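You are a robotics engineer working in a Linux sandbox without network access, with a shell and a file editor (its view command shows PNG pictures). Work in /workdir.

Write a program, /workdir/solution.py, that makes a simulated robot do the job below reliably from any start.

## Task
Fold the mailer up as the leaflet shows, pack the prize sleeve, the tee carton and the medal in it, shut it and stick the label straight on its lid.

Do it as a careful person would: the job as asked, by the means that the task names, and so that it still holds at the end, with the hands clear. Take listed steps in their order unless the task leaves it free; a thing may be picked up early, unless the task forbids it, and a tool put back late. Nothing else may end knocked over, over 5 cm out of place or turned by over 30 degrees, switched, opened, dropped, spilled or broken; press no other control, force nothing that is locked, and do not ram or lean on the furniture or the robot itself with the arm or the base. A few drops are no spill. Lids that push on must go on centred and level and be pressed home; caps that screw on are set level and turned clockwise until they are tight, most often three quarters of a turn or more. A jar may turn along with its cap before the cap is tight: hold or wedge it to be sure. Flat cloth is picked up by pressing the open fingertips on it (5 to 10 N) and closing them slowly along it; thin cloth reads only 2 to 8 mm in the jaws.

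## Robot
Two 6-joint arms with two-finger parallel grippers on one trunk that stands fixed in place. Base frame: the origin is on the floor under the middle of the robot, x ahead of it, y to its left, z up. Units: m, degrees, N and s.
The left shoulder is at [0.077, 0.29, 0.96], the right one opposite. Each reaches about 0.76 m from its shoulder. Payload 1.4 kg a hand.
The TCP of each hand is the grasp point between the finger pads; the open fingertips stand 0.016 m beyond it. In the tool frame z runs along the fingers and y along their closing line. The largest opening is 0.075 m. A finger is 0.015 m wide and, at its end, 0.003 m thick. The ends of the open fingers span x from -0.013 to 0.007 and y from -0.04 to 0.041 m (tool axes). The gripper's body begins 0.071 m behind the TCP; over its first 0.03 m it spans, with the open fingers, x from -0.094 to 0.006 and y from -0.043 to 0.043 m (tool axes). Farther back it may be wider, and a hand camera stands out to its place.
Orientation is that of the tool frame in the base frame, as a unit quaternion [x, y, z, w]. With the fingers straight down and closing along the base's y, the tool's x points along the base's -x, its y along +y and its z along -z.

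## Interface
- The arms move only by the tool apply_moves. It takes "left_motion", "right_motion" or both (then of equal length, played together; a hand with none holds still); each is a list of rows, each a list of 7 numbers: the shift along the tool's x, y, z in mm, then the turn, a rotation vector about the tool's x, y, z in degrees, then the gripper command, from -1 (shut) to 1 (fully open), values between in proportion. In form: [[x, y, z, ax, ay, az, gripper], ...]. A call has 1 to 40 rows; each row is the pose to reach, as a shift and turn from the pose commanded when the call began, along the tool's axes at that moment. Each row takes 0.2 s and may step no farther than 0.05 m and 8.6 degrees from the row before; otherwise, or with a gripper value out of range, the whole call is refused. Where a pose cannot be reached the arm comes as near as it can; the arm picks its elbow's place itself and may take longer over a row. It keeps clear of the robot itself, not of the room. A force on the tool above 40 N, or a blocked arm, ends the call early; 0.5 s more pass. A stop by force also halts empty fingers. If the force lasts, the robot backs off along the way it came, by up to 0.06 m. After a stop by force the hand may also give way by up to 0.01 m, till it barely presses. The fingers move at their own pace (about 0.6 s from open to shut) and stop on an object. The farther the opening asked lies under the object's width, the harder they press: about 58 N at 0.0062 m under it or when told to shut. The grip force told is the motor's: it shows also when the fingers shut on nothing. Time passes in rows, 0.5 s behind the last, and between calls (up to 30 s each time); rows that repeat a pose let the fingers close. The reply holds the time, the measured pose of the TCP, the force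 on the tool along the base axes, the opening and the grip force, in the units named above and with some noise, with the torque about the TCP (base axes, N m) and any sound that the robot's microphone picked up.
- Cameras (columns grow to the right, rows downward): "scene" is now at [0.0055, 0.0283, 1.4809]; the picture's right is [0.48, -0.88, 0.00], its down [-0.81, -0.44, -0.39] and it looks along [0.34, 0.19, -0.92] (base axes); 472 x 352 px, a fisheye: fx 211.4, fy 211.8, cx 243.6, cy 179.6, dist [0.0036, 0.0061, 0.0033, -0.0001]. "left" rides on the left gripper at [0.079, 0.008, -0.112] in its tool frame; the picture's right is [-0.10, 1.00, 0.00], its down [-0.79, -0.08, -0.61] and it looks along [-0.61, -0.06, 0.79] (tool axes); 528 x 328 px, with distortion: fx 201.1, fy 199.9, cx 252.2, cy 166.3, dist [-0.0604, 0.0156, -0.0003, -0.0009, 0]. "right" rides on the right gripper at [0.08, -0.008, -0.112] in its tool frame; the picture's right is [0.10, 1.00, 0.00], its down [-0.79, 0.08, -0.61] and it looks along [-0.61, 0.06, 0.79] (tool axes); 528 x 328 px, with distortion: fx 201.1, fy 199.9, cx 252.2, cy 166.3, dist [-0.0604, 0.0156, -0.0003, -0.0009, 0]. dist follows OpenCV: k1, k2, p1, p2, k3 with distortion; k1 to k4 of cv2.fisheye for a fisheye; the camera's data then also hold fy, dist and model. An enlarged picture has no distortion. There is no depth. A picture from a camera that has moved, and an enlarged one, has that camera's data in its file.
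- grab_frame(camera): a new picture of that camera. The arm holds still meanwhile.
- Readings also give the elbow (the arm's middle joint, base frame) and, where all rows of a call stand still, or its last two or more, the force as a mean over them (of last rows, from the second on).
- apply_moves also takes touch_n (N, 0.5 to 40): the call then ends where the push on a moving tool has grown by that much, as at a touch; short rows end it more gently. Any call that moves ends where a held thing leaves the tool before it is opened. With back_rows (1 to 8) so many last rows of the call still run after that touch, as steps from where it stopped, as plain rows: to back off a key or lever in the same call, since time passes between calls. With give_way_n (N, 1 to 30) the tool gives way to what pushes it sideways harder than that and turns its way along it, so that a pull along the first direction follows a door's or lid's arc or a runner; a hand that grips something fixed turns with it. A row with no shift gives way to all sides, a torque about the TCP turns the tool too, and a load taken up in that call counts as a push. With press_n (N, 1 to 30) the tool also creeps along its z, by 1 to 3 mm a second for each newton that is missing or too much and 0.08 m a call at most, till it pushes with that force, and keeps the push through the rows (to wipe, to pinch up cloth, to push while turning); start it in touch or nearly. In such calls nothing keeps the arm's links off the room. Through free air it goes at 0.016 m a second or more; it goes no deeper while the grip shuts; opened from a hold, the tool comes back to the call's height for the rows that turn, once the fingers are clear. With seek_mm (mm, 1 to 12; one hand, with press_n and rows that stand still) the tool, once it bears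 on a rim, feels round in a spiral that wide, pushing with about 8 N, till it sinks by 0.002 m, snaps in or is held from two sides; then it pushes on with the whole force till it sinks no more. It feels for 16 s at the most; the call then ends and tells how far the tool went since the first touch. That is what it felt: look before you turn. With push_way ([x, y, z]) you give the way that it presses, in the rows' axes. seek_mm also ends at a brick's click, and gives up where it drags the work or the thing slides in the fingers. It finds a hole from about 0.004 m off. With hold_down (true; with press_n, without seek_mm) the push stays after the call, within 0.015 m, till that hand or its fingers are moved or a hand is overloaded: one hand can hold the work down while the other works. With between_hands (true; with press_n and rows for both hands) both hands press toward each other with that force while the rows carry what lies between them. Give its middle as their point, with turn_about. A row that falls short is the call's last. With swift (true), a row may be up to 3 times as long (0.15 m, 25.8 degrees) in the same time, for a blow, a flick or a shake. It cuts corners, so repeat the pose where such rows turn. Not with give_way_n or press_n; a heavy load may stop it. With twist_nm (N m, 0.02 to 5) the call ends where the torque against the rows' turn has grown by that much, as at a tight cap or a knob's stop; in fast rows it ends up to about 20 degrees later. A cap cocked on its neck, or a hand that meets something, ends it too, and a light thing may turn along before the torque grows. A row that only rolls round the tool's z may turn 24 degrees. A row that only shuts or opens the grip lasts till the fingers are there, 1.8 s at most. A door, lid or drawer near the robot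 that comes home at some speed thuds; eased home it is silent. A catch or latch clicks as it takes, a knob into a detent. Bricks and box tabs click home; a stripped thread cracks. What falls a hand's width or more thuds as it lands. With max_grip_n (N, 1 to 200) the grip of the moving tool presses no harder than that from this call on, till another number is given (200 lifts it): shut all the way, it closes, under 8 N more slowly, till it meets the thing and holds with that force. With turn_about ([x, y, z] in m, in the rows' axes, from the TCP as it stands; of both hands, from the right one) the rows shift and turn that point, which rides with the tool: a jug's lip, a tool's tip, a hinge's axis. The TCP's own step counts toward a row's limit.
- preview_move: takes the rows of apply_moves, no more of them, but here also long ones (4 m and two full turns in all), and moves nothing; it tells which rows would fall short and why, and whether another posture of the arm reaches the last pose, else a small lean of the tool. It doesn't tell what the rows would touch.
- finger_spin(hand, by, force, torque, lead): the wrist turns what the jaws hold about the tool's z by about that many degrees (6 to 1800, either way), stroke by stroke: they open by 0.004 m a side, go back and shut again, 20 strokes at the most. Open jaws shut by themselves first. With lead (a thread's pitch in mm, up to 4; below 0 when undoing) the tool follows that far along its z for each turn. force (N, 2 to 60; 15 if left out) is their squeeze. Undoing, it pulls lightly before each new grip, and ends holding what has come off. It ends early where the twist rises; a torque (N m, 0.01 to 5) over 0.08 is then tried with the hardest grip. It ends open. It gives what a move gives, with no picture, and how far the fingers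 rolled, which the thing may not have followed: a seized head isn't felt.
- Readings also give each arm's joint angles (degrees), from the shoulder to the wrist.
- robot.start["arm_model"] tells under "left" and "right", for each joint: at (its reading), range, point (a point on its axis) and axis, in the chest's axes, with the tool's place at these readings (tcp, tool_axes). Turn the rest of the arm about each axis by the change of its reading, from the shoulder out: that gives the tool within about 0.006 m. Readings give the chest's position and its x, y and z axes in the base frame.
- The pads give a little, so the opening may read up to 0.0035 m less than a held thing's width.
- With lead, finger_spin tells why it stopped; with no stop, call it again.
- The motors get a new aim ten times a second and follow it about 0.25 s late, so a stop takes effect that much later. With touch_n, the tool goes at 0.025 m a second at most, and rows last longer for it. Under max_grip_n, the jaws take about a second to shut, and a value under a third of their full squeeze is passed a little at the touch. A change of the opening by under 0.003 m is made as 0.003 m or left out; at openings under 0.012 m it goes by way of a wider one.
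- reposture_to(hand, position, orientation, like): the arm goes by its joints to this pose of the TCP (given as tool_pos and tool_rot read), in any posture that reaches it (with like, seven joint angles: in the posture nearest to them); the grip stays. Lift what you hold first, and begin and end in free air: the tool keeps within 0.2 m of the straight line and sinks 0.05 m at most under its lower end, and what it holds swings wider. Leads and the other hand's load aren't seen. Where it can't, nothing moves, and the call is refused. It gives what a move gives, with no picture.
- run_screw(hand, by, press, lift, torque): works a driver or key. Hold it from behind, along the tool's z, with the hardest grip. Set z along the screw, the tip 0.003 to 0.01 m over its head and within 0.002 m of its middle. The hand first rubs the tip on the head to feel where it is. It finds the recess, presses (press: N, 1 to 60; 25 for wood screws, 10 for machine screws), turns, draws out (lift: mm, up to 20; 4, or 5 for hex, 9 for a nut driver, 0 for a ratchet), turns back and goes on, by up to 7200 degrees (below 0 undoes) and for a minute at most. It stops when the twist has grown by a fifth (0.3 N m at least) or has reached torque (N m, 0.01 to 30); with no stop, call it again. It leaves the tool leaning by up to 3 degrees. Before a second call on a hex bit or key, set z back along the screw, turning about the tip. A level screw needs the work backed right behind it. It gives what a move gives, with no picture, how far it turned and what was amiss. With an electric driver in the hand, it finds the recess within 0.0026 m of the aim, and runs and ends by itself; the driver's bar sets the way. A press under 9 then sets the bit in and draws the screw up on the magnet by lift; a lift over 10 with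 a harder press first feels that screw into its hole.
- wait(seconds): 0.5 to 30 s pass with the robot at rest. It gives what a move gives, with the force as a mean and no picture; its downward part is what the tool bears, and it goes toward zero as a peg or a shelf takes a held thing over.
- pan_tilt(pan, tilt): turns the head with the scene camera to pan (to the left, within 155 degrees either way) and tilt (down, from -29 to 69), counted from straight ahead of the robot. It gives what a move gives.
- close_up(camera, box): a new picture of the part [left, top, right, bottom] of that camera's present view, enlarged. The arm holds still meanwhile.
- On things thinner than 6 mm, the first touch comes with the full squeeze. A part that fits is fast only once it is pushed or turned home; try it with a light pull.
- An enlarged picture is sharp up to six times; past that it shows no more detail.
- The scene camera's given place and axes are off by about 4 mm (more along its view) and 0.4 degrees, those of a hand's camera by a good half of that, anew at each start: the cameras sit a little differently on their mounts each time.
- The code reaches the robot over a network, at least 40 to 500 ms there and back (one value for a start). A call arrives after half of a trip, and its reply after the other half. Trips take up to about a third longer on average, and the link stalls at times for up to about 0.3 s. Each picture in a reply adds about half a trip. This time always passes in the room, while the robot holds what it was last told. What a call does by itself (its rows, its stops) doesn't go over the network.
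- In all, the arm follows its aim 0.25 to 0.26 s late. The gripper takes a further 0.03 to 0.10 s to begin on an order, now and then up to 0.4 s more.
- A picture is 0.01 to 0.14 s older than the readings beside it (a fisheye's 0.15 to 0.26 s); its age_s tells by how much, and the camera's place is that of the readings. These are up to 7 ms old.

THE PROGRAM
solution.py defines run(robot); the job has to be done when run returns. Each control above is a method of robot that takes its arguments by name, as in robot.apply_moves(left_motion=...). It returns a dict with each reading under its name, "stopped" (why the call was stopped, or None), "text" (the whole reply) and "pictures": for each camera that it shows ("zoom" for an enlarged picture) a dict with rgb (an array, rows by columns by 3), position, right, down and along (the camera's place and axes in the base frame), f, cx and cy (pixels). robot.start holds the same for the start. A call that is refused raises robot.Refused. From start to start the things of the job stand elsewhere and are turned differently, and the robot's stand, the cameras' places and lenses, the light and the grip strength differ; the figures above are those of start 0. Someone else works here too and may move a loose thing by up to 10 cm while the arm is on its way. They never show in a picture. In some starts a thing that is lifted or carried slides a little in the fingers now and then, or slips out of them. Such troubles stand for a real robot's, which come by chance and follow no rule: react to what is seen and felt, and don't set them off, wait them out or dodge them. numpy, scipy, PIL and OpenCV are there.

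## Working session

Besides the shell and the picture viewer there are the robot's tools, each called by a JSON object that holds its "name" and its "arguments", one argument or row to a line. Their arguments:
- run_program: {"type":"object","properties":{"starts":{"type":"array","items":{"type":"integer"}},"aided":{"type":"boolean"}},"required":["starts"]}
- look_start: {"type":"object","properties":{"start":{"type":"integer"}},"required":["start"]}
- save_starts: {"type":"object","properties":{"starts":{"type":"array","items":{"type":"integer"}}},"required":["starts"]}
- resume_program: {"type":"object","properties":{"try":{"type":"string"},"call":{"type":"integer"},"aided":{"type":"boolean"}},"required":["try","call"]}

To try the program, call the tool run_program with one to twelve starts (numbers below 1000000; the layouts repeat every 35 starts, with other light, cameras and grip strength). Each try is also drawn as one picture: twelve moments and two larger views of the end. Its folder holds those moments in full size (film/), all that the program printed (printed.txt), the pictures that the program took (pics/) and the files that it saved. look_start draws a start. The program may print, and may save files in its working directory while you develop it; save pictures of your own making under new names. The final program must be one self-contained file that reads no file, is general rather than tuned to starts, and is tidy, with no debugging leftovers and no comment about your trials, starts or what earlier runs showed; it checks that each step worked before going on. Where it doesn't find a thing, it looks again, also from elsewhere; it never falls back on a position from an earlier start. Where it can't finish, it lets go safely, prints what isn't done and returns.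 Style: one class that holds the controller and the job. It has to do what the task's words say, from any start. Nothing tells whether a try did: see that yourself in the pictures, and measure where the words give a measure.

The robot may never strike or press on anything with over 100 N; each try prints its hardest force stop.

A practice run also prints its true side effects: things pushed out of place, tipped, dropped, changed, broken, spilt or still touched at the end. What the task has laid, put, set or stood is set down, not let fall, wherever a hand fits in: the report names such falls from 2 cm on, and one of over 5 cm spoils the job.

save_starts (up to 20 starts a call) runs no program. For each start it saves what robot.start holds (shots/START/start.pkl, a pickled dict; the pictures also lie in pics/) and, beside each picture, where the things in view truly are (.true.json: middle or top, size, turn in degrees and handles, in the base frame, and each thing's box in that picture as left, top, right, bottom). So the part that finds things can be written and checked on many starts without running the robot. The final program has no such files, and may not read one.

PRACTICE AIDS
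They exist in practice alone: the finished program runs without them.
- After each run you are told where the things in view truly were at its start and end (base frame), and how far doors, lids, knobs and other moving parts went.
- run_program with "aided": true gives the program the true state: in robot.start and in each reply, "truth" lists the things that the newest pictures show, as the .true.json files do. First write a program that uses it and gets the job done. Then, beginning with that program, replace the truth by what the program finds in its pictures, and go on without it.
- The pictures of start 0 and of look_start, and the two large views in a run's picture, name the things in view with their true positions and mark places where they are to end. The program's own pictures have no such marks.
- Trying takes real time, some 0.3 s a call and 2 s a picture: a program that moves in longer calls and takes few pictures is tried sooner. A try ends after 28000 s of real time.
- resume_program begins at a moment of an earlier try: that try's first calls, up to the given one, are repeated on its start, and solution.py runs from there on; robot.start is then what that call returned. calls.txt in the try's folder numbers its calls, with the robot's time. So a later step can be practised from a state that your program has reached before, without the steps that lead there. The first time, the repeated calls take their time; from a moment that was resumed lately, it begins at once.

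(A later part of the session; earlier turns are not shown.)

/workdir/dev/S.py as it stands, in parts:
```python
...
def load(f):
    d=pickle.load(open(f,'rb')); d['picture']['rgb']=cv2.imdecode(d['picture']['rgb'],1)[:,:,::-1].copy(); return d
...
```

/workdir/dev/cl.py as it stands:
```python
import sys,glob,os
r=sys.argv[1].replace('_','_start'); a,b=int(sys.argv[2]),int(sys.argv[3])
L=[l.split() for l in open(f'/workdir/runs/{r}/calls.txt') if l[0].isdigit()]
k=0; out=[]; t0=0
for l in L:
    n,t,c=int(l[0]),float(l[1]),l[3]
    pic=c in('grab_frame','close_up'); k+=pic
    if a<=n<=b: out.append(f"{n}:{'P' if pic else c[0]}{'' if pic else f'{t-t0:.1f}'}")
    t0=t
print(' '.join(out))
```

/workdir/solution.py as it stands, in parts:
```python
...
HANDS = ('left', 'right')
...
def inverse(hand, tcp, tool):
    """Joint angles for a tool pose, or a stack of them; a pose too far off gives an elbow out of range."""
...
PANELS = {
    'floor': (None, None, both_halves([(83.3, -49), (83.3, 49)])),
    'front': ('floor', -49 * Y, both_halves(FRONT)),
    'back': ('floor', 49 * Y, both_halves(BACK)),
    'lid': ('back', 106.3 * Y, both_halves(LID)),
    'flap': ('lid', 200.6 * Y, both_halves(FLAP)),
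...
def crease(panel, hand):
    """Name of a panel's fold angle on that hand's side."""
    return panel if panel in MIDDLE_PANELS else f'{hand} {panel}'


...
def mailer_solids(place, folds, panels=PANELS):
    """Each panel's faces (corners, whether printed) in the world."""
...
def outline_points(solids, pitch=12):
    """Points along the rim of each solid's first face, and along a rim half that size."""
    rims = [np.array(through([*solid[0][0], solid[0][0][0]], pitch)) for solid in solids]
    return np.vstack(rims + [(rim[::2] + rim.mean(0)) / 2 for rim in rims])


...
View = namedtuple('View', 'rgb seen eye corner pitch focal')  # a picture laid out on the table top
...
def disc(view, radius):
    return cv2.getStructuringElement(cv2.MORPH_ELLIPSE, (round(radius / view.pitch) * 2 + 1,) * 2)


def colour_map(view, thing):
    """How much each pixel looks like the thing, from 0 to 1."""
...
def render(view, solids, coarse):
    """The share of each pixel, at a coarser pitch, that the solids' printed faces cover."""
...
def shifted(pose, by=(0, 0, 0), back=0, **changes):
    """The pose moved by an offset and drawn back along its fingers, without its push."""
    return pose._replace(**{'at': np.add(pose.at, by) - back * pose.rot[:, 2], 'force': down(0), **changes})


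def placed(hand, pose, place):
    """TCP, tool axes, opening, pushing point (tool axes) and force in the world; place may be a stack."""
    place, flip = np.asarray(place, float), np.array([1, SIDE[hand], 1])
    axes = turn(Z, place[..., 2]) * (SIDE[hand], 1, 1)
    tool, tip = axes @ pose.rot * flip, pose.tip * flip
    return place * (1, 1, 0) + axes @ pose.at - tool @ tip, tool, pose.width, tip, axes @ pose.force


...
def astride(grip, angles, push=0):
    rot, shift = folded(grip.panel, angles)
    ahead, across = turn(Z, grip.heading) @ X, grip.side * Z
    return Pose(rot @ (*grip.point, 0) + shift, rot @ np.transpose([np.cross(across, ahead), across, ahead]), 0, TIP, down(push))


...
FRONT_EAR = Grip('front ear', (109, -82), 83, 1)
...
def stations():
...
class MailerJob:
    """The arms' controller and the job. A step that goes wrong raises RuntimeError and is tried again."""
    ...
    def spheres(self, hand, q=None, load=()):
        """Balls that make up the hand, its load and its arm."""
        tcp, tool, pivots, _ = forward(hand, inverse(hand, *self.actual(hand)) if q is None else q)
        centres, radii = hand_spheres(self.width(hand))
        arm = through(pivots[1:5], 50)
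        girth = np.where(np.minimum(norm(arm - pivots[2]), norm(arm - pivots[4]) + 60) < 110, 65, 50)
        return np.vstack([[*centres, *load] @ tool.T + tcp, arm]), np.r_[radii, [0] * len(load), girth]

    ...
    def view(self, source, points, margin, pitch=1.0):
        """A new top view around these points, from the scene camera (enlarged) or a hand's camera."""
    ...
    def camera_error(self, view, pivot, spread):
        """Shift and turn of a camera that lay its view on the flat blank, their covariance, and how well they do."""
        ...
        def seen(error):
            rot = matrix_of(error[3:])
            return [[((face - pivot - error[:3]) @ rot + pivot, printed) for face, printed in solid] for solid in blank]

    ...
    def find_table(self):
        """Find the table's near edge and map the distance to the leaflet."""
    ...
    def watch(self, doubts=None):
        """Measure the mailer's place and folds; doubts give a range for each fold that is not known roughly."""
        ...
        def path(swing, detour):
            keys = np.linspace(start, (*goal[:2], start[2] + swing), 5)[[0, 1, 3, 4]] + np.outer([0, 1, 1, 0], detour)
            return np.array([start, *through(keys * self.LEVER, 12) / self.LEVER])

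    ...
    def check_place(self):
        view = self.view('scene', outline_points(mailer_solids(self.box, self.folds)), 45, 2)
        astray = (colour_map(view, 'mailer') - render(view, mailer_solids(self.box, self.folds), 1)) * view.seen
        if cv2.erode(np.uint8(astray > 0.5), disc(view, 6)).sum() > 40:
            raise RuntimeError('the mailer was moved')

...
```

```bash
cd /workdir && python3 dev/cl.py 155_411 215 290 | cut -c1-170; cat dev/upics.py; cat dev/ends.py; cat dev/mk
```

```text
215:a3.9 216:a5.4 217:w20.6 218:a3.0 219:a2.2 220:a3.8 221:P 222:P 223:a5.1 224:P 225:a1.9 226:a1.6 227:a2.6 228:a2.3 229:a3.8 230:P 231:a4.4 232:P 233:a2.3 234:a2.9 235:
import sys,cv2,numpy as np,glob
r=sys.argv[1].replace('_','_start'); ims=[]
for n in sys.argv[2:]:
    f=glob.glob(f'/workdir/runs/{r}/pics/{int(n):03d}_*.png')[0]
    im=cv2.resize(cv2.imread(f),(400,280),interpolation=cv2.INTER_AREA); cv2.putText(im,n,(4,16),0,0.6,(0,255,255),2); ims.append(im)
while len(ims)%4: ims.append(ims[0]*0)
cv2.imwrite('/tmp/a.png',np.vstack([np.hstack(ims[i:i+4]) for i in range(0,len(ims),4)]))
import sys,cv2,numpy as np,glob
ims=[]
for d in sorted(glob.glob(f'/workdir/runs/{sys.argv[1]}_start*')):
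    P=sorted(glob.glob(d+'/pics/*.png'),key=lambda f:int(f.split('/')[-1].split('_')[0]))[3:]
    C=[l.split() for l in open(d+'/calls.txt')]
    waits=[i for i,c in enumerate(C) if c[3]=='wait' and 10<float(c[1])-float(C[i-1][1])<12.5]
    k=sum(c[3] in('grab_frame','close_up') for c in C[:waits[0]])
    j=max(i for i in range(k) if P[i].endswith('_scene.png'))
    Z=[f for f in P if f.endswith('zoom.png')]
    a=[f for f in P[:j] if f.endswith('zoom.png')][-2]
    for f in (a,sorted(glob.glob(d+'/film/*'))[-1]):
        im=cv2.imread(f)
        if 'film' in f:
            h,w=im.shape[:2]; im=im[h//5:h*4//5,w//5:w*4//5]
        im=cv2.resize(im,(266,200),interpolation=cv2.INTER_AREA); cv2.putText(im,d[-3:],(4,16),0,0.6,(0,255,255),2); ims.append(im)
while len(ims)%6: ims.append(ims[0]*0)
cv2.imwrite('/tmp/a.png',np.vstack([np.hstack(ims[i:i+6]) for i in range(0,len(ims),6)]))
#!/usr/bin/env python3
# usage: mk [stop=N] [tries=N] [from=RUN_START:CALL[:STOP[:tag]],...] [x=file]
import sys,glob,os,pickle,zlib,base64
a=dict(x.split('=') for x in sys.argv[1:])
s=''.join(open(f).read() for f in sorted(glob.glob('/workdir/src/[a-w]_*.py')))+open('/workdir/src/z_dev.py').read()
if 'x' in a: s+=open('/workdir/src/'+a['x']).read()
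s+=f"def run(robot):\n    j = Dev(robot)\n    j.STOP, j.TRIES = {a.get('stop',99)}, {a.get('tries',99)}\n"
un=lambda f:pickle.loads(zlib.decompress(base64.b64decode(open(f).read())))
for item in a['from'].split(',') if 'from' in a else []:
    r,c,stop,tag=(item.split(':')+['',''])[:4]; c=int(c); d='/workdir/runs/'+(r if os.path.isdir('/workdir/runs/'+r) else r.replace('_','_start'))
    f=[f for f in sorted(glob.glob(d+'/ck_*.b64')) if int(f[-8:-4])<=c][-1]; st=un(f)
    if int(f[-8:-4])!=c: st.update(pickle.load(open(f'{d}/p_{c:04d}.pkl','rb'))['state'])
    t=[float(l.split()[1]) for l in open(d+'/calls.txt') if l.split()[0]==str(c)][0]
    s+=f"    if abs(robot.start['time_s'] - {t}) < 0.6:\n        j.restore({base64.b64encode(zlib.compress(pickle.dumps(st)))!r}); j.STOP = {stop or 'j.STOP'}; Dev.TAG = {tag!r}\n"
if 'from' in a: s+="    assert j.n or robot.start['time_s'] < 1, robot.start['time_s']\n"
s+="    j.run()\n"
open('/workdir/solution.py','w').write(s); compile(s,'s','exec')
```

```bash
cd /workdir && cmp solution.py dev/solution_155.py; python3 dev/cl.py 155_411 205 262 | fold -w 200; python3 dev/upics.py 155_411 265 267 271 279 285 288 291 296; sed -n '306,490p' solution.py
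```

```text
205:a2.0 206:a2.2 207:a4.2 208:P 209:P 210:a5.2 211:P 212:a1.9 213:a1.4 214:a2.4 215:a3.9 216:a5.4 217:w20.6 218:a3.0 219:a2.2 220:a3.8 221:P 222:P 223:a5.1 224:P 225:a1.9 226:a1.6 227:a2.6 228:a2.3 2
29:a3.8 230:P 231:a4.4 232:P 233:a2.3 234:a2.9 235:P 236:a1.8 237:a1.6 238:a4.9 239:w6.5 240:a2.6 241:a2.4 242:a4.1 243:P 244:a2.2 245:a3.5 246:a2.4 247:a4.0 248:P 249:P 250:a5.0 251:P 252:a2.3 253:a3
.5 254:P 255:a2.3 256:a3.4 257:a2.7 258:a4.2 259:P 260:P 261:a5.0 262:P
def project(camera, points):
    offset = (np.asarray(points) + TABLE) / 1000 - camera['position']
    x, y, z = (offset @ camera[axis] for axis in ('right', 'down', 'along'))
    k = camera.get('dist', np.zeros(5))
    if camera.get('model') == 'fisheye':
        radius = np.hypot(x, y) + 1e-9
        angle = np.arctan2(radius, z)
        scale = angle * np.polyval([*k[::-1], 1], angle ** 2) / radius
        x, y = x * scale, y * scale
    else:
        x, y = x / np.maximum(z, 1e-3), y / np.maximum(z, 1e-3)
        r2 = np.minimum(x * x + y * y, 4)
        scale = 1 + k[0] * r2 + k[1] * r2 ** 2 + np.clip(2 * (k[2] * y + k[3] * x), -0.1, 0.1)
        x, y = x * scale + k[3] * r2, y * scale + k[2] * r2
    return np.stack([camera['cx'] + camera['f'] * x, camera['cy'] + camera.get('fy', camera['f']) * y], -1)


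def top_view(camera, centre, radius, pitch, spheres):
    """Resample a picture on the table top; what the robot's spheres hide counts as not seen."""
    count, eye = int(radius / pitch / 16 + 1) * 32, camera['position'] * 1000 - TABLE
    corner = np.asarray(centre[:2]) - count * pitch / 2
    steps = (np.arange(count) + 0.5) * pitch
    grid = np.stack([*np.meshgrid(corner[0] + steps, corner[1] + steps), np.zeros((count, count))], -1)
    pixels = np.clip(project(camera, grid), -10, 5000).astype(np.float32)
    rgb = cv2.remap(camera['rgb'].astype(np.float32), pixels[..., 0], pixels[..., 1], cv2.INTER_LINEAR)
    inside = ((pixels > 1) & (pixels < np.array(camera['rgb'].shape[1::-1]) - 2)).all(-1)
    rays, (centres, radii) = grid[2::4, 2::4] - eye, spheres
    tangent = norm(centres - eye) ** 2 - radii ** 2
    hidden = (rays / norm(rays)[..., None] @ (centres - eye)[tangent > 0].T > np.sqrt(tangent[tangent > 0])).any(-1)
    return View(rgb, np.float32(inside & ~hidden.repeat(4, 0).repeat(4, 1)), eye, corner, pitch, camera['f'])


def shadow(eye, points):
    """Where the rays from the eye through the points meet the table."""
    points = np.asarray(points, float)
    return eye[:2] + (points[..., :2] - eye[:2]) * eye[2] / np.maximum(eye[2] - points[..., 2:], 10)


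def shrink(image, factor):
    return cv2.resize(image, None, fx=1 / factor, fy=1 / factor, interpolation=cv2.INTER_AREA)


def disc(view, radius):
    return cv2.getStructuringElement(cv2.MORPH_ELLIPSE, (round(radius / view.pitch) * 2 + 1,) * 2)


def colour_map(view, thing):
    """How much each pixel looks like the thing, from 0 to 1."""
    red, green, blue = np.moveaxis(cv2.GaussianBlur(view.rgb, (0, 0), 0.6), -1, 0) + 4

    def above(a, b, ratio, softness):
        return np.clip(np.log(a / b / ratio) / softness + 0.5, 0, 1)

    brown = (view.seen > 0) & (red > 1.03 * green) & (red > 1.25 * blue) & (green > blue)
    table = [np.median(channel[brown]) if brown.any() else 100 for channel in (red, green, blue)]
    red, green, blue = red / table[0], green / table[1], blue / table[2]
    if thing == 'mailer':
        return above(green, red, 1.38, 0.45) * above(green, blue, 0.7, 0.1)
    if thing == 'table':
        return above(red, blue, 0.8, 0.1) * above(blue, red, 0.7, 0.1) * above(green, blue, 0.8, 0.1)
    if thing == 'sleeve':
        colour = above(blue, green, 1.6, 0.4) * above(red, green, 0.85, 0.1)
    elif thing == 'tee carton':
        colour = above(red, green, 1.3, 0.25) * above(red, blue, 1.3, 0.2)
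    elif thing == 'medal':
        gold = above(green, blue, 1.45, 0.3) * above(green, red, 0.8, 0.1) * above(red, green, 0.85, 0.1)
        case = above(blue, red, 1.5, 0.3) * above(blue, green, 1.18, 0.1) * above(green, red, 1.08, 0.1)
        colour = np.maximum(gold, case * cv2.dilate(gold, disc(view, 25)))
    else:
        bright = min(2.05 if thing == 'label' else 1.6, 220 / table[2])
        colour = above(blue, 1, bright, 0.3) * above(red, 1, 1.15, 0.1) * above(green, red, 0.95, 0.1)
    return cv2.morphologyEx(colour, cv2.MORPH_CLOSE, disc(view, 6))


def render(view, solids, coarse):
    """The share of each pixel, at a coarser pitch, that the solids' printed faces cover."""
    fine = 4
    canvas = np.zeros((len(view.seen) // coarse * fine,) * 2, np.uint8)
    for solid in sorted(solids, key=lambda faces: -norm(faces[0][0].mean(0) - view.eye)):
        for face, printed in solid:
            corners = (shadow(view.eye, face) - view.corner) * fine / coarse / view.pitch - 0.5
            if cv2.contourArea(corners.astype(np.float32), oriented=True) > 0:
                cv2.fillPoly(canvas, [np.round(corners * 16).astype(np.int32)], 255 * printed, shift=4)
    return shrink(canvas, fine) / np.float32(255)


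def missing(view, name, place, base=0):
    """Whether the view shows that a prize is not at this place."""
    top = render(view, [thing_solids(name, place, base)[0][:1]], 1) * view.seen
    return np.sum(top * colour_map(view, name)) < 0.3 * np.sum(top)


def likely_folds(view, colour, place, expected, doubts):
    """The fold angles, those in doubt within their ranges, with which the mailer covers its colour best."""
    def best(options, coarse):
        vote = shrink((2 * colour - 1) * view.seen, coarse) * (coarse * view.pitch) ** 2
        return max(options, key=lambda option: np.sum(vote * render(view, mailer_solids(place, option), coarse))
                   - sum(min(abs(option[name] - expected[name]), 40) for name in doubts) * 2)

    def angles(name, step):
        return [expected[name], *np.linspace(*doubts[name], int(np.ptp(doubts[name]) / step) + 2)]

    folds = best([dict(expected, **dict(zip(doubts, option))) for option in product(*(angles(name, 24) for name in doubts))], 4)
    for name in doubts:
        folds = best([dict(folds, **{name: angle}) for angle in angles(name, 4)], 2)
    return folds


def search(view, colour, solids_at, near, yaws, coarse):
    """The place, among these yaws and all shifts in view, at which a shape covers its colour best."""
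    vote = shrink((colour - 0.25) * view.seen, coarse)
    half, found = len(vote) // 2, []
    for yaw in yaws:
        score = cv2.matchTemplate(np.pad(vote, half), render(view, solids_at((*near[:2], yaw)), coarse), cv2.TM_CCORR)
        _, best, _, shift = cv2.minMaxLoc(score)
        found.append((best, *(near[:2] + (np.array(shift) - half) * coarse * view.pitch), yaw))
    return np.array(max(found)[1:])


def sample(view, image, points):
    pixels = np.float32((points[..., :2] - view.corner) / view.pitch - 0.5)
    return map_coordinates(image, [pixels[..., 1], pixels[..., 0]], order=1)


def fit(view, colour, solids_for, guess, spread, reaches=(12, 7, 4, 2.5), start=None):
    """Refine a shape's parameters by the colour's edges, looked for ever nearer to the shape's own.

    Gives the parameters, their covariance, and the share of the shape's edges in view that were found.
    """
    def corners(parameters):
        return shadow(view.eye, np.vstack([face for solid in solids_for(parameters) for face, printed in solid if printed]))

    guess, prior = np.array(guess, float), np.diag(np.r_[spread, 0.7] ** -2)  # the last is the edges' common inset
    values = guess.copy() if start is None else np.array(start, float)
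    ends = np.cumsum([0] + [len(face) for solid in solids_for(values) for face, printed in solid if printed])
    following = np.concatenate([np.roll(np.arange(a, b), -1) for a, b in zip(ends, ends[1:])])
    for reach in reaches:
        now, shape = corners(values), render(view, solids_for(values), 1)
        sides = now[following] - now
        counts = np.minimum(norm(sides) // 4, 80).astype(int)
        edge = np.repeat(np.arange(len(now)), counts)
        along = np.concatenate([(np.arange(n) + 1) / (n + 1) for n in counts])[:, None]
        points, normals = now[edge] + sides[edge] * along, sides[edge, ::-1] * (1, -1) / norm(sides[edge])[:, None]
        shown = (sample(view, shape, points - normals * view.pitch) - sample(view, shape, points + normals * view.pitch) > 0.7) \
            & (sample(view, view.seen, points - 4 * normals) * sample(view, view.seen, points + 4 * normals) > 0.99)
        if shown.sum() < 12:
            return guess, np.linalg.inv(prior)[:-1, :-1], 0.0
        edge, along, points, normals = edge[shown], along[shown], points[shown], normals[shown]
        blur = 0.4 + 0.4 * (norm(points - view.eye[:2]) ** 2 / view.eye[2] + view.eye[2]) / view.focal
        offsets = (reach + 3 * blur[:, None]) * np.linspace(-1, 1, 61)

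        def profile(shift):
            return sample(view, colour * view.seen, points[:, None] + (offsets + shift)[..., None] * normals[:, None])

        inside = profile(-0.5 - blur[:, None])
        drop = inside - profile(0.5 + blur[:, None])
        strength = drop * (inside > 0.65) * (1 - 0.6 * np.linspace(-1, 1, 61) ** 2)
        best = np.arange(len(points)), strength.argmax(1)
        peak = np.maximum(drop - 0.6 * drop[best][:, None], 0) * (abs(offsets - offsets[best][:, None]) < 1 + 2 * blur[:, None])
        found, measured = strength[best] > 0.25, (peak * offsets).sum(1) / (peak.sum(1) + 1e-9)
        moves = np.array([corners(values + step) - now for step in 0.01 * np.eye(len(values))]) * 100
        slopes = np.vstack([((moves[:, edge] * (1 - along) + moves[:, following[edge]] * along) * normals).sum(-1), blur])
        change = np.zeros(len(slopes))
        for _ in range(6):
            weights = found / (1 + ((measured - change @ slopes) / (blur + reach / 5)) ** 2) / (1.5 * blur) ** 2
            covariance = np.linalg.inv(slopes * weights @ slopes.T + prior)
            change = covariance @ (slopes * weights @ measured - prior @ np.r_[values - guess, 0])
        values += change[:-1]
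    return values, covariance[:-1, :-1], np.mean(found & (abs(measured - change @ slopes) < 1 + blur))


# ---------------------------------------------------------------- hand poses

TIP = (0, 0, 16)
GENTLE, FIRM = 10, 200  # N that the jaws may press with
HOLDING = 12  # N with which a hand holds the mailer down
# The tool's point `tip` lies `at` a spot and pushes there with `force`.
Pose = namedtuple('Pose', 'at rot width tip force', defaults=(TIP, (0, 0, 0)))
# Fingers astride a panel: where they end and which way they point in the flat blank, and the face of the tool's y.
Grip = namedtuple('Grip', 'panel point heading side')
# A panel's rim is pinched up off the table at one grip, with these forces, and then taken by another at these angles.
Rim = namedtuple('Rim', 'pinch press squeeze grip angles')
# A part of the work: the mailer's folds, each working hand's key poses, and the ways the other hand may hold it.
Station = namedtuple('Station', 'folds work holds', defaults=([],))
```

View /tmp/a.png

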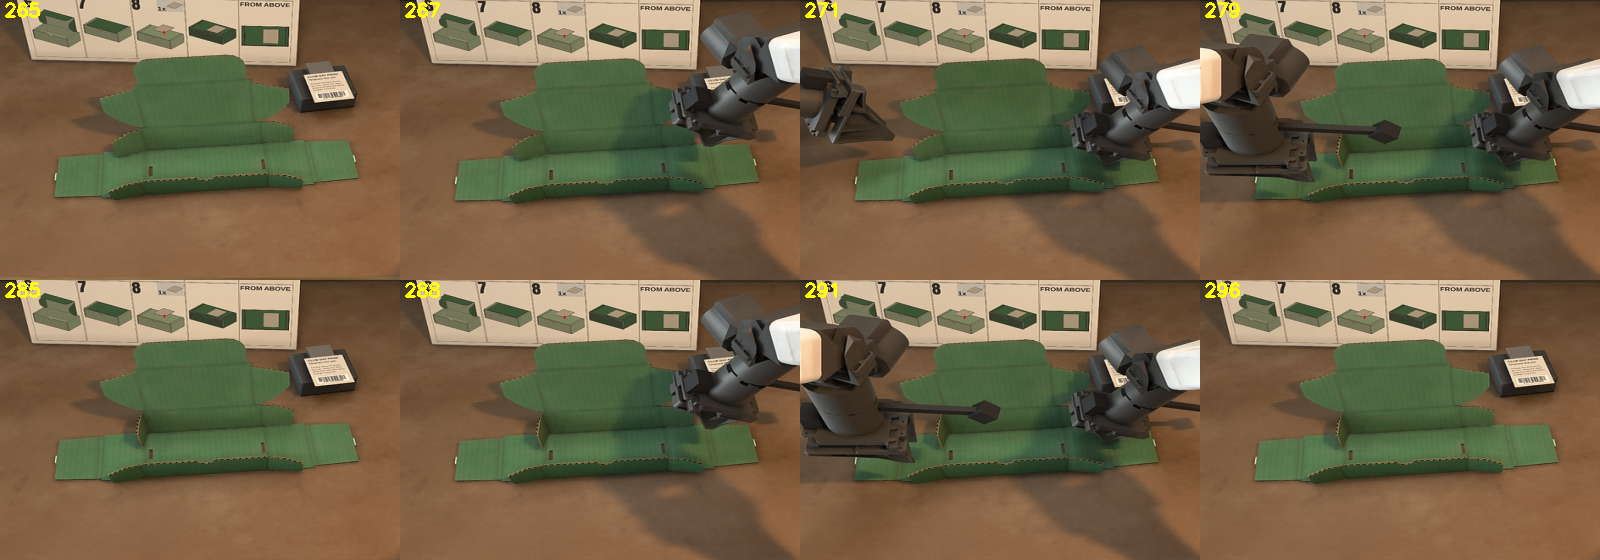

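```bash
cd /workdir && ls runs/155_start411/pics | grep -E "^(279|291)"; sed -n '179,197p;772,785p;927,961p' solution.py; cat > /tmp/cm.py <<'E'
import sys; sys.path.insert(0,'/workdir')
import solution as S, cv2, numpy as np
ims=[]
for n in (271,279,291,296):
    im=cv2.imread(f'/workdir/runs/155_start411/pics/{n}_zoom.png'); rgb=np.float32(im[...,::-1])
    c=S.colour_map(S.View(rgb,np.ones(rgb.shape[:2]),*[1]*4),'mailer')
    ims.append(np.vstack([cv2.resize(im,(472,352)),cv2.resize(cv2.cvtColor(np.uint8(c*255),8),(472,352))]))
cv2.imwrite('/tmp/a.png',np.hstack(ims))
E
python3 /tmp/cm.py
```

```text
279_zoom.json
279_zoom.png
291_zoom.json
291_zoom.png
def hand_spheres(width):
    """Centres (tool axes) and radii of balls that make up a hand."""
    fingers = [(x, s * (width / 2 + r / 2), 16 - back, r) for s in (-1, 1)
               for back, r in ((5, 7), (20, 9), (40, 13), (64, 18)) for x in (7 - r / 2, r / 2 - 13 - 0.7 * back)]
    body = [(x, y, -90, 26) for x in (-74, -44, -14) for y in (-22, 22)] + [(-44, 0, z, 40) for z in (-130, -166, -200)]
    balls = np.array(fingers + body + [(18, 0, -126, 15), (44, 0, -126, 15), (84, 0, -118, 30)])
    return balls[:, :3], balls[:, 3]


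# ---------------------------------------------------------------- the things

CARD = 2.7
EAR = [(80, 52), (88, 54.5), (124, 55.5), (124, 88), (99.5, 102.5), (80, 104)]
FLAP = [(66.5, 200.6), (66.5, 228), (64.5, 238), (59.5, 245), (52, 250), (43, 251.5)]
FRONT = [(0, -96), (7, -98.5), (10.5, -106), (80, -106), (80, -104), (80, -52), (80, -49)]
BACK = [(80, 49), (80, 52), (80, 104), (80, 106.3), (72, 106.3)]
LID = [(72, 106.3), (72, 108), (72, 194), (72, 200.6), (66.5, 200.6)]


    def spheres(self, hand, q=None, load=()):
        """Balls that make up the hand, its load and its arm."""
        tcp, tool, pivots, _ = forward(hand, inverse(hand, *self.actual(hand)) if q is None else q)
        centres, radii = hand_spheres(self.width(hand))
        arm = through(pivots[1:5], 50)
        girth = np.where(np.minimum(norm(arm - pivots[2]), norm(arm - pivots[4]) + 60) < 110, 65, 50)
        return np.vstack([[*centres, *load] @ tool.T + tcp, arm]), np.r_[radii, [0] * len(load), girth]

    def robot_spheres(self):
        centres, radii = (np.concatenate(part) for part in zip(*map(self.spheres, HANDS)))
        return centres, radii + np.minimum(0.15 * radii + 4, 8)

    # ------------------------------------------------------------ motion

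    def camera(self, source, picture):
        """A picture with its camera's place corrected."""
        if source == 'scene':
            pivot, error = picture['position'] * 1000 - TABLE, self.scene_error
        else:
            pivot, error = self.read(source)[0], self.error(source, inverse(source, *self.read(source)), None)
        rot = matrix_of(error[3:])
        position = pivot + error[:3] + rot @ (picture['position'] * 1000 - TABLE - pivot)
        axes = {axis: rot @ picture[axis] for axis in ('right', 'down', 'along')}
        return dict(picture, position=(position + TABLE) / 1000, **axes)

    def view(self, source, points, margin, pitch=1.0):
        """A new top view around these points, from the scene camera (enlarged) or a hand's camera."""
        picture = self.scene if source == 'scene' else self.call('grab_frame', camera=source)['pictures'][source]
        camera = self.camera(source, picture)
        flat = shadow(camera['position'] * 1000 - TABLE, points)
        flat = np.clip(flat, np.min(points, 0)[:2] - 150, np.max(points, 0)[:2] + 150)
        low, high = flat.min(0) - margin, flat.max(0) + margin
        if source == 'scene':
            pixels = project(camera, [(x, y, 0) for x in np.linspace(low[0], high[0], 3) for y in (low[1], high[1])])
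            box = np.clip([pixels.min(0), pixels.max(0) + 1], 0, picture['rgb'].shape[1::-1]).astype(int)
            camera = self.camera(source, self.call('close_up', camera=source, box=box.ravel().tolist())['pictures']['zoom'])
        view = top_view(camera, (low + high) / 2, np.max(high - low) / 2, pitch, self.robot_spheres())
        return self.on_table(view) if source == 'scene' else view

    def on_table(self, view):
        """A scene view less the leaflet and the floor."""
        if self.leaflet:
            steps = np.arange(len(view.seen)) * view.pitch
            grid = np.stack(np.meshgrid(view.corner[0] + steps, view.corner[1] + steps), -1)
            view.seen[(sample(*self.leaflet, grid) < 4) | (grid[..., 0] < self.edge - 4)] = 0
        return view

    # ------------------------------------------------------------ calibration
```

View /tmp/a.png

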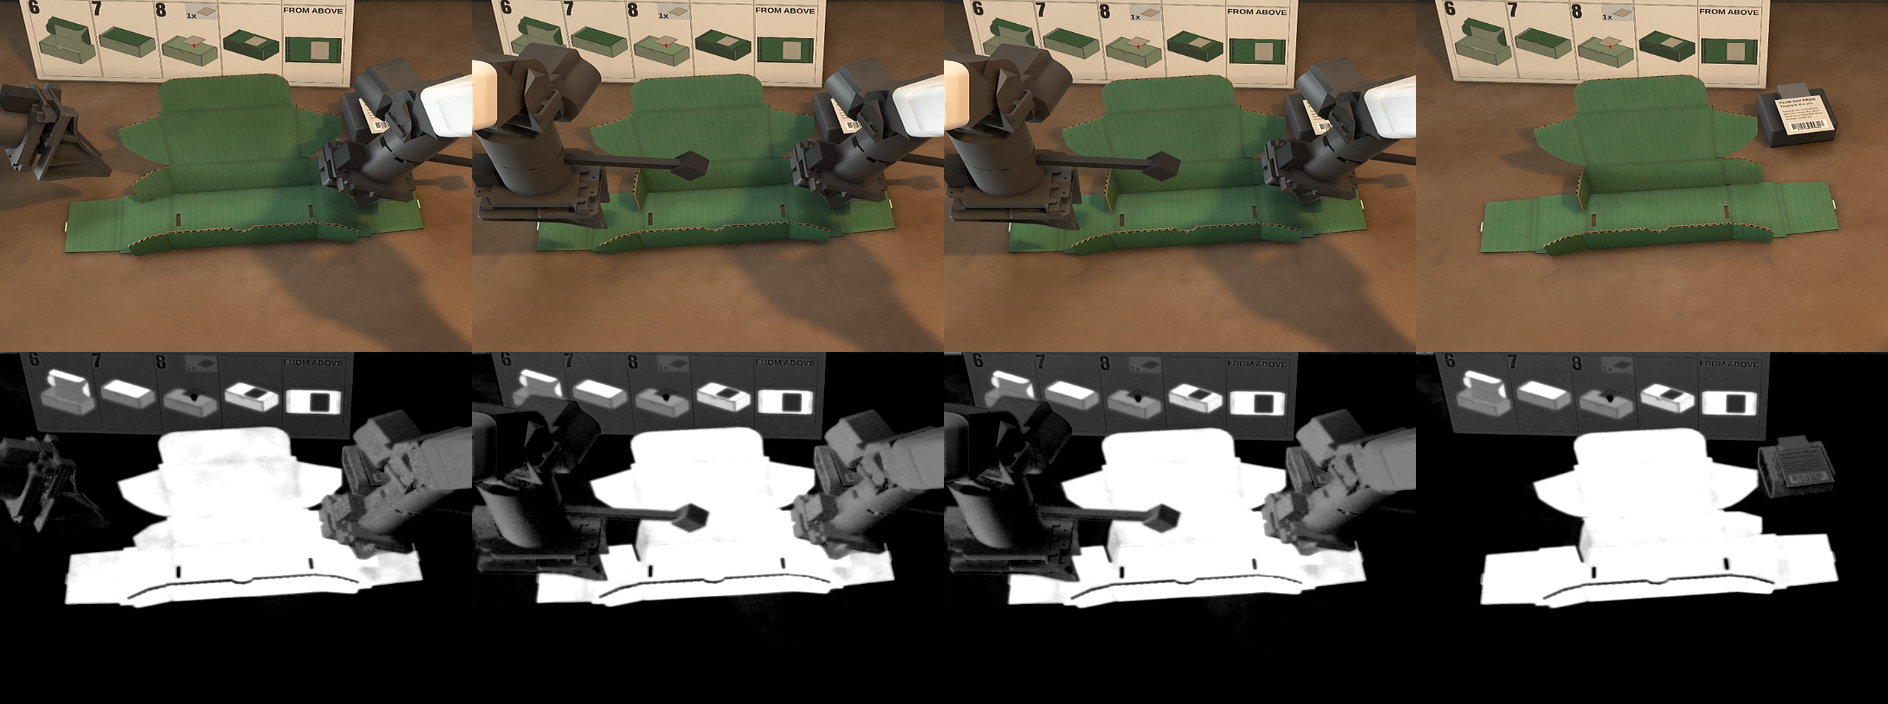

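```bash
cd /workdir && cat runs/155_start411/pics/291_zoom.json | tr -d ' \n' | cut -c1-500; echo; sed -n '254,255p' runs/155_start411/calls.txt | cut -c1-400; ls runs/155_start411; sed -n '1022,1033p' solution.py; grep -n "self.folds = \|self.folds, \|^FOLDS\|^FLAT" solution.py | head -5; sed -n '723,737p' solution.py; grep -n "'mailer')" solution.py | cut -c1-150; nproc
```

```text
{"position":[0.021,-0.0001,1.4884],"right":[-0.0005,-1.0,0.0],"down":[-0.8662,0.0004,-0.4998],"along":[0.4998,-0.0003,-0.8662],"f":736.4,"cx":330.3,"cy":280.2,"age_s":0.18}

254 566.5 s close_up
255 568.8 s apply_moves
calls.txt
film
film.png
pics
printed.txt
solution.py
    def find_table(self):
        """Find the table's near edge and map the distance to the leaflet."""
        view = self.overview()
        share = (np.maximum(colour_map(view, 'table'), colour_map(view, 'mailer')) * view.seen).sum(0) / (view.seen.sum(0) + 1)
        ahead = view.corner[0] + np.arange(len(share)) * view.pitch
        self.edge = ahead[np.argmax(np.convolve(share, [1] * 5 + [-1] * 5, 'same') * (ahead > 100))]
        white = binary_fill_holes(np.pad(colour_map(view, 'leaflet') * view.seen > 0.5, ((0, 0), (0, 1)), 'maximum'))
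        white = cv2.morphologyEx(np.uint8(white[:, :-1] & (ahead > self.edge)), cv2.MORPH_OPEN, disc(view, 36))
        if not white.any():
            raise RuntimeError('the leaflet was not found')
        self.leaflet = view, np.maximum(distance_transform_edt(1 - white) * view.pitch - 6, 0)

732:        self.folds = {crease(panel, hand): 0.0 for panel in list(PANELS)[1:] for hand in HANDS}
1039:            view.seen[render(view, mailer_solids(self.box, self.folds, ['front']), 1) > 0] = 0
1077:            return mailer_solids(values[:3], dict(self.folds, **dict(zip(names, values[3:]))))
1089:            values = [*near, *likely_folds(view, colour, near, self.folds, doubts or {}).values()]
1096:                self.box, self.folds = values[:3], dict(zip(names, values[3:]))
    def __init__(self, robot):
        self.robot, self.reply = robot, robot.start
        self.errors = {hand: ERROR_MEAN.copy() for hand in HANDS}
        self.sent = {hand: self.read(hand) for hand in HANDS}
        self.joints = {hand: inverse(hand, *self.sent[hand]) for hand in HANDS}
        self.aim = {hand: (*self.actual(hand), self.width(hand), np.array(TIP), np.zeros(3)) for hand in HANDS}
        self.heading, self.unsure = {hand: np.zeros(6) for hand in HANDS}, set(HANDS)
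        self.scene, self.scene_error = None, np.zeros(6)
        self.box, self.things, self.stations, self.packed = None, {}, {}, []
        self.folds = {crease(panel, hand): 0.0 for panel in list(PANELS)[1:] for hand in HANDS}
        self.edge, self.leaflet, self.sighted, self.limp = None, None, None, False
        self.unlatched, self.awkward, self.flaws = set(), set(), set()

    # ------------------------------------------------------------ readings

970:        return fit(view, colour_map(view, 'mailer'), seen, np.zeros(6), spread, (30, 20, 12, 7, 4, 2.5, 1.5))
1025:        share = (np.maximum(colour_map(view, 'table'), colour_map(view, 'mailer')) * view.seen).sum(0) / (view.seen.sum(0) + 1)
1084:                near = search(view, colour_map(view, 'mailer'), solids, MIDDLE, yaws, 4)
1086:            colour = colour_map(view, 'mailer')
1239:        astray = (colour_map(view, 'mailer') - render(view, mailer_solids(self.box, self.folds), 1)) * view.seen
2
```

```bash
cd /workdir && sed -n '1180,1182p;1283,1297p' solution.py; ls runs/155_start411/pics | grep png | head -8 | tr '\n' ' '; cat > /tmp/rp.py <<'E'
import sys,json,glob; sys.path.insert(0,'/workdir')
import solution as S, cv2, numpy as np
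from solution import *
D='/workdir/runs/155_start411/pics/'
def pic(n):
    f=glob.glob(D+f'{n:03d}_*.png')[0]; p={k:(np.array(v) if isinstance(v,list) else v) for k,v in json.load(open(f[:-4]+'.json')).items()}
    p['rgb']=cv2.imread(f)[...,::-1].copy(); return p
N=sorted(int(f.split('/')[-1][:3]) for f in glob.glob(D+'*.png'))[3:]
j=MailerJob.__new__(MailerJob)
j.scene_error=np.zeros(6); j.box=None; j.things={}; j.leaflet=None
j.folds={crease(p,h):0.0 for p in list(PANELS)[1:] for h in HANDS}
Q=list(N[:3])
def call(name,**k):
    p=pic(Q.pop(0)); return {'pictures':{'scene':p,'zoom':p}}
j.call=call; j.robot_spheres=lambda:(np.array([[-2000.,0,0]]),np.array([1.]))
j.find_table(); j.watch()
v=j.view('scene',outline_points(mailer_solids(j.box,{})),35); j.scene_error+=j.camera_error(v,v.eye,[4,4,6,.4,.4,.4])[0]
print(j.box)
j.box=np.array([444,97,-84.]); j.folds.update({'front':87,'back':75,'left back ear':81,'left front ear':-11,'right front ear':-11})
Q[:]=[285]; j.watch(); print(j.box.round(1),{k:round(v) for k,v in j.folds.items()})
j.width=lambda h:36 if h=='left' else 0
ims=[]
st=S.stations()['left ears']
for hold in st.holds:
    def sph():
        P={'left':shifted(shifted(astride(FRONT_EAR,(87,2)),back=32,width=36),45*Z),'right':hold if isinstance(hold,Pose) else hold[0]}
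        parts=[j.spheres(h,inverse(h,*placed(h,P[h],j.box)[:2])) for h in HANDS]
        c,r=(np.concatenate(p) for p in zip(*parts)); return c,r+np.minimum(.15*r+4,8)
    j.robot_spheres=sph
    for n in (279,291,302):
        Q[:]=[n]; view=j.view('scene',outline_points(mailer_solids(j.box,j.folds)),45,2)
        a=(colour_map(view,'mailer')-render(view,mailer_solids(j.box,j.folds),1))*view.seen
        print(n,[int(cv2.erode(np.uint8(a>t),disc(view,6)).sum()) for t in (.4,.5,.6,.7,.8)])
    o=np.uint8(view.rgb[...,::-1]*(0.4+0.6*view.seen[...,None])); o[a>0.5]=(0,0,255); o[a>0.75]=(0,255,255)
    ims.append(cv2.resize(o,(560,560),interpolation=0))
cv2.imwrite('/tmp/a.png',np.hstack(ims[:3]))
E
timeout 100 python3 /tmp/rp.py 2>&1 | tail -30
```

```text
    def best_hold(self, station, place, things):
        return STATIONS[station].holds[self.hold_ease(station, place, things).argmax()]

    def bear_on(self, hand, pose):
        self.approach(hand, shifted(pose, 70 * Z))
        self.move(hand, shifted(pose, 10 * Z), shifted(pose, 5 * Z), pose, shifted(pose, force=down(3)),
                  shifted(pose, force=down(HOLDING)))

    def hold_down(self, hand, station):
        """Bring the mailer to a station and press it on the table by this hand's side."""
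        self.stage(station)
        hold, = self.best_hold(station, self.box, self.things)
        self.bear_on(hand, hold)
        if hold.at[2] == 0:  # on the flat card, the touch shows what is left of the arm's error in height
            self.errors[hand][HEIGHT_ERROR] += 0.4 * np.clip(3 - self.where(hand)[2], -6, 6)

    # ------------------------------------------------------------ moving the mailer and the prizes

000_left.png 000_right.png 000_scene.png 010_scene.png 011_scene.png 012_zoom.png 013_zoom.png 014_scene.png Traceback (most recent call last):
  File "/tmp/rp.py", line 17, in <module>
    v=j.view('scene',outline_points(mailer_solids(j.box,{})),35); j.scene_error+=j.camera_error(v,v.eye,[4,4,6,.4,.4,.4])[0]
  File "/workdir/solution.py", line 948, in view
    camera = self.camera(source, self.call('close_up', camera=source, box=box.ravel().tolist())['pictures']['zoom'])
                                 ~~~~~~~~~^^^^^^^^^^^^^^^^^^^^^^^^^^^^^^^^^^^^^^^^^^^^^^^^^^^^^
  File "/tmp/rp.py", line 14, in call
    p=pic(Q.pop(0)); return {'pictures':{'scene':p,'zoom':p}}
          ~~~~~^^^
IndexError: pop from empty list
```

View /tmp/a.png

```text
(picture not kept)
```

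```bash
cd /workdir && sed -i 's/Q=list(N\[:3\])/Q=list(N[:4])/' /tmp/rp.py && timeout 100 python3 /tmp/rp.py 2>&1 | tail -30
```

```text
279 [376, 0, 0, 0, 0]
291 [394, 0, 0, 0, 0]
302 [387, 0, 0, 0, 0]
279 [126, 68, 0, 0, 0]
291 [185, 94, 0, 0, 0]
302 [166, 96, 0, 0, 0]
279 [640, 0, 0, 0, 0]
291 [698, 0, 0, 0, 0]
302 [710, 0, 0, 0, 0]
279 [446, 0, 0, 0, 0]
291 [496, 0, 0, 0, 0]
302 [493, 0, 0, 0, 0]
279 [0, 0, 0, 0, 0]
291 [8, 2, 0, 0, 0]
302 [2, 0, 0, 0, 0]
279 [347, 0, 0, 0, 0]
291 [376, 39, 0, 0, 0]
302 [369, 95, 0, 0, 0]
279 [669, 295, 0, 0, 0]
291 [693, 313, 0, 0, 0]
302 [646, 270, 0, 0, 0]
279 [0, 0, 0, 0, 0]
291 [0, 0, 0, 0, 0]
302 [0, 0, 0, 0, 0]
279 [648, 0, 0, 0, 0]
291 [697, 0, 0, 0, 0]
302 [684, 0, 0, 0, 0]
279 [1379, 150, 0, 0, 0]
291 [1534, 305, 0, 0, 0]
302 [1486, 227, 0, 0, 0]
```

View /tmp/a.png

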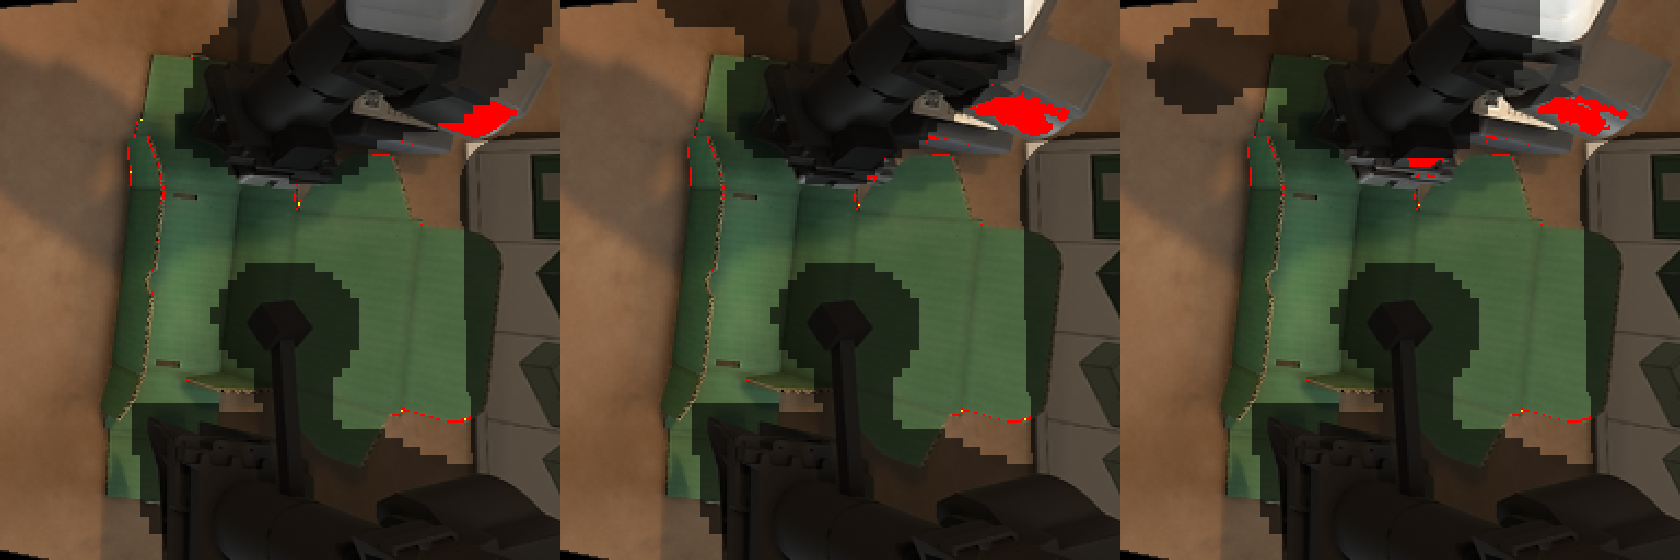

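```bash
cd /workdir && cat > /tmp/st.py <<'E'
import sys,json,glob; sys.path.insert(0,'/workdir')
import solution as S, cv2, numpy as np
out=[]
for d in sorted(glob.glob('/workdir/runs/14[78]_start*')+glob.glob('/workdir/runs/155_start*')):
    Z=sorted(glob.glob(d+'/pics/*_zoom.png')); Z=Z[len(Z)//5::5]; G=[];M=[]
    for f in Z:
        im=cv2.imread(f); rgb=np.float32(im[...,::-1])
        c=S.colour_map(S.View(rgb,np.ones(rgb.shape[:2]),*[1]*4),'mailer')
        b=cv2.blur(rgb,(5,5))+2; green=np.uint8((b[...,1]>1.12*b[...,0])&(b[...,1]>1.12*b[...,2]))
        g=cv2.erode(green,np.ones((9,9)))>0
        e=cv2.erode(c,np.ones((9,9)))
        if g.sum()>3000: M.append(np.percentile(e[g],25))
        o=(cv2.dilate(green,np.ones((15,15)))==0); o[:len(o)//4]=0
        if o.sum()>200: G.append(np.sort(e[o])[-100])
    out.append(f'{d[-3:]}:{min(M):.2f}/{np.median(M):.2f}|{max(G):.2f}')
print(' '.join(out))
E
timeout 200 python3 /tmp/st.py; sed -i 's/^    k=sum/    if not waits: continue\n    k=sum/' dev/ends.py; python3 dev/ends.py 155
```

```text
380:0.91/1.00|0.39 382:0.80/0.92|0.38 383:0.75/0.93|0.45 385:0.63/0.88|0.58 386:0.80/0.92|0.34 387:0.86/0.98|0.47 388:0.91/1.00|0.70 389:0.94/1.00|0.36 390:0.80/0.95|0.44 391:0.87/1.00|0.45 392:0.79/0.94|0.34 415:0.86/1.00|0.33 393:0.84/0.95|0.31 394:0.88/0.96|0.46 395:0.88/0.93|0.34 396:0.76/0.95|0.41 397:0.88/1.00|0.43 398:0.77/0.90|0.31 399:0.91/1.00|0.41 400:0.78/0.98|0.33 401:0.91/1.00|0.44 402:0.97/1.00|0.45 403:0.93/0.99|0.31 404:0.59/0.98|0.36 407:0.96/1.00|0.45 408:0.52/0.90|0.40 409:0.82/0.96|0.39 410:0.75/0.93|0.49 411:0.95/1.00|0.52 412:0.62/1.00|0.47 413:0.78/0.92|0.34 414:0.73/0.90|0.42 416:0.83/0.93|0.40 417:0.90/0.98|0.38 435:0.86/0.96|0.32 439:0.81/0.94|0.34
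```

View /tmp/a.png

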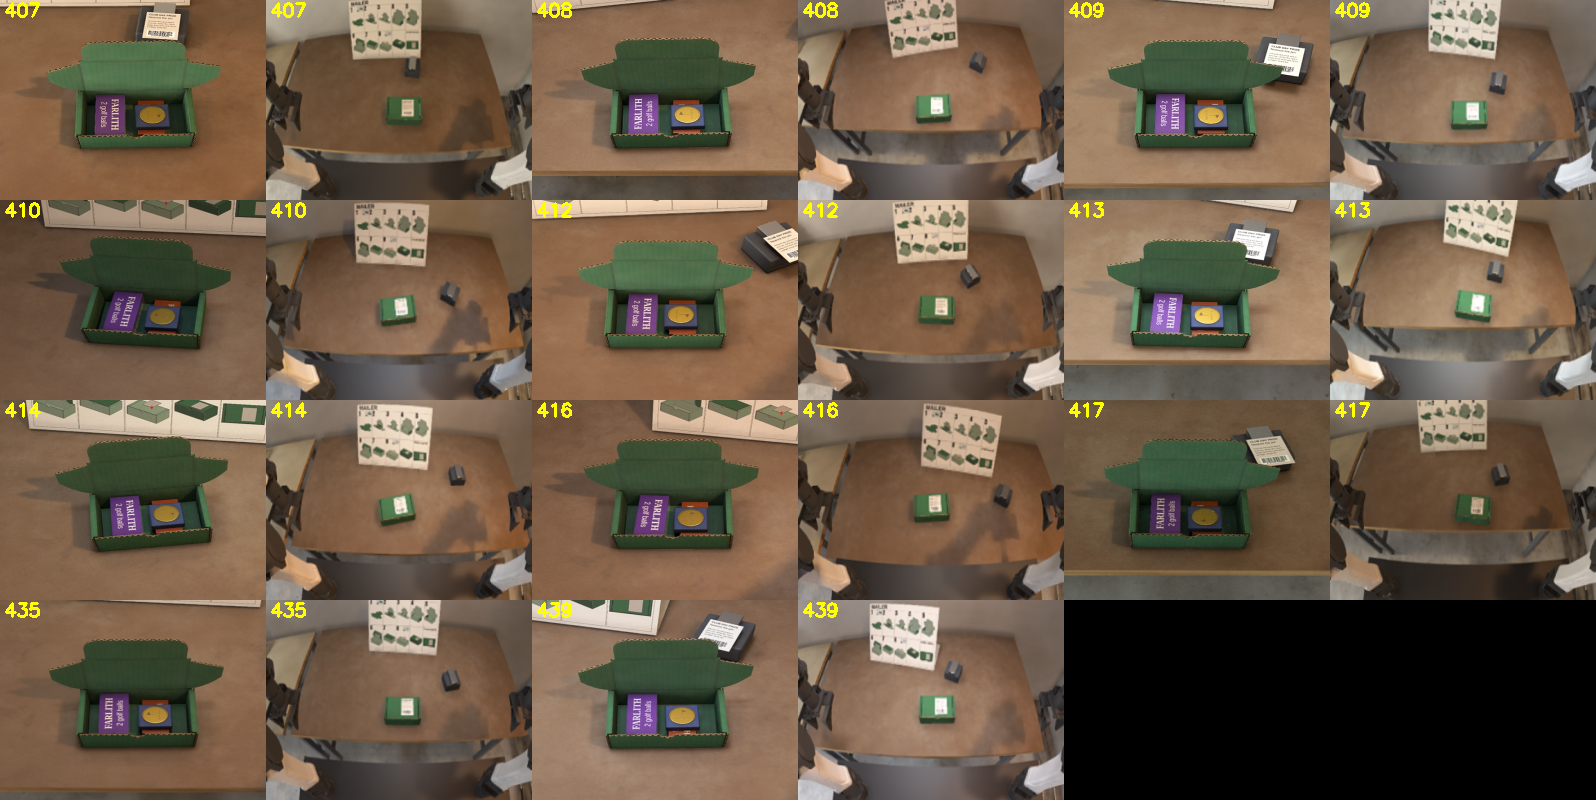

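```bash
cd /workdir && f=$(grep -l "astray > 0.5" src/[a-w]_*.py) && sed -i 's/        if cv2.erode(np.uint8(astray > 0.5), disc(view, 6)).sum() > 40:/        if cv2.erode(np.uint8(astray > 0.65), disc(view, 6)).sum() > 40:  # beside the brown table, grey looks half green/' $f && cat src/[a-w]_*.py > solution.py && python3 -m py_compile solution.py && cp solution.py dev/solution_156.py; diff dev/solution_155.py solution.py; ls runs | grep -E "start(418|419|42[0-8])$"
```

```text
1240c1240
<         if cv2.erode(np.uint8(astray > 0.5), disc(view, 6)).sum() > 40:
---
>         if cv2.erode(np.uint8(astray > 0.65), disc(view, 6)).sum() > 40:  # beside the brown table, grey looks half green
```

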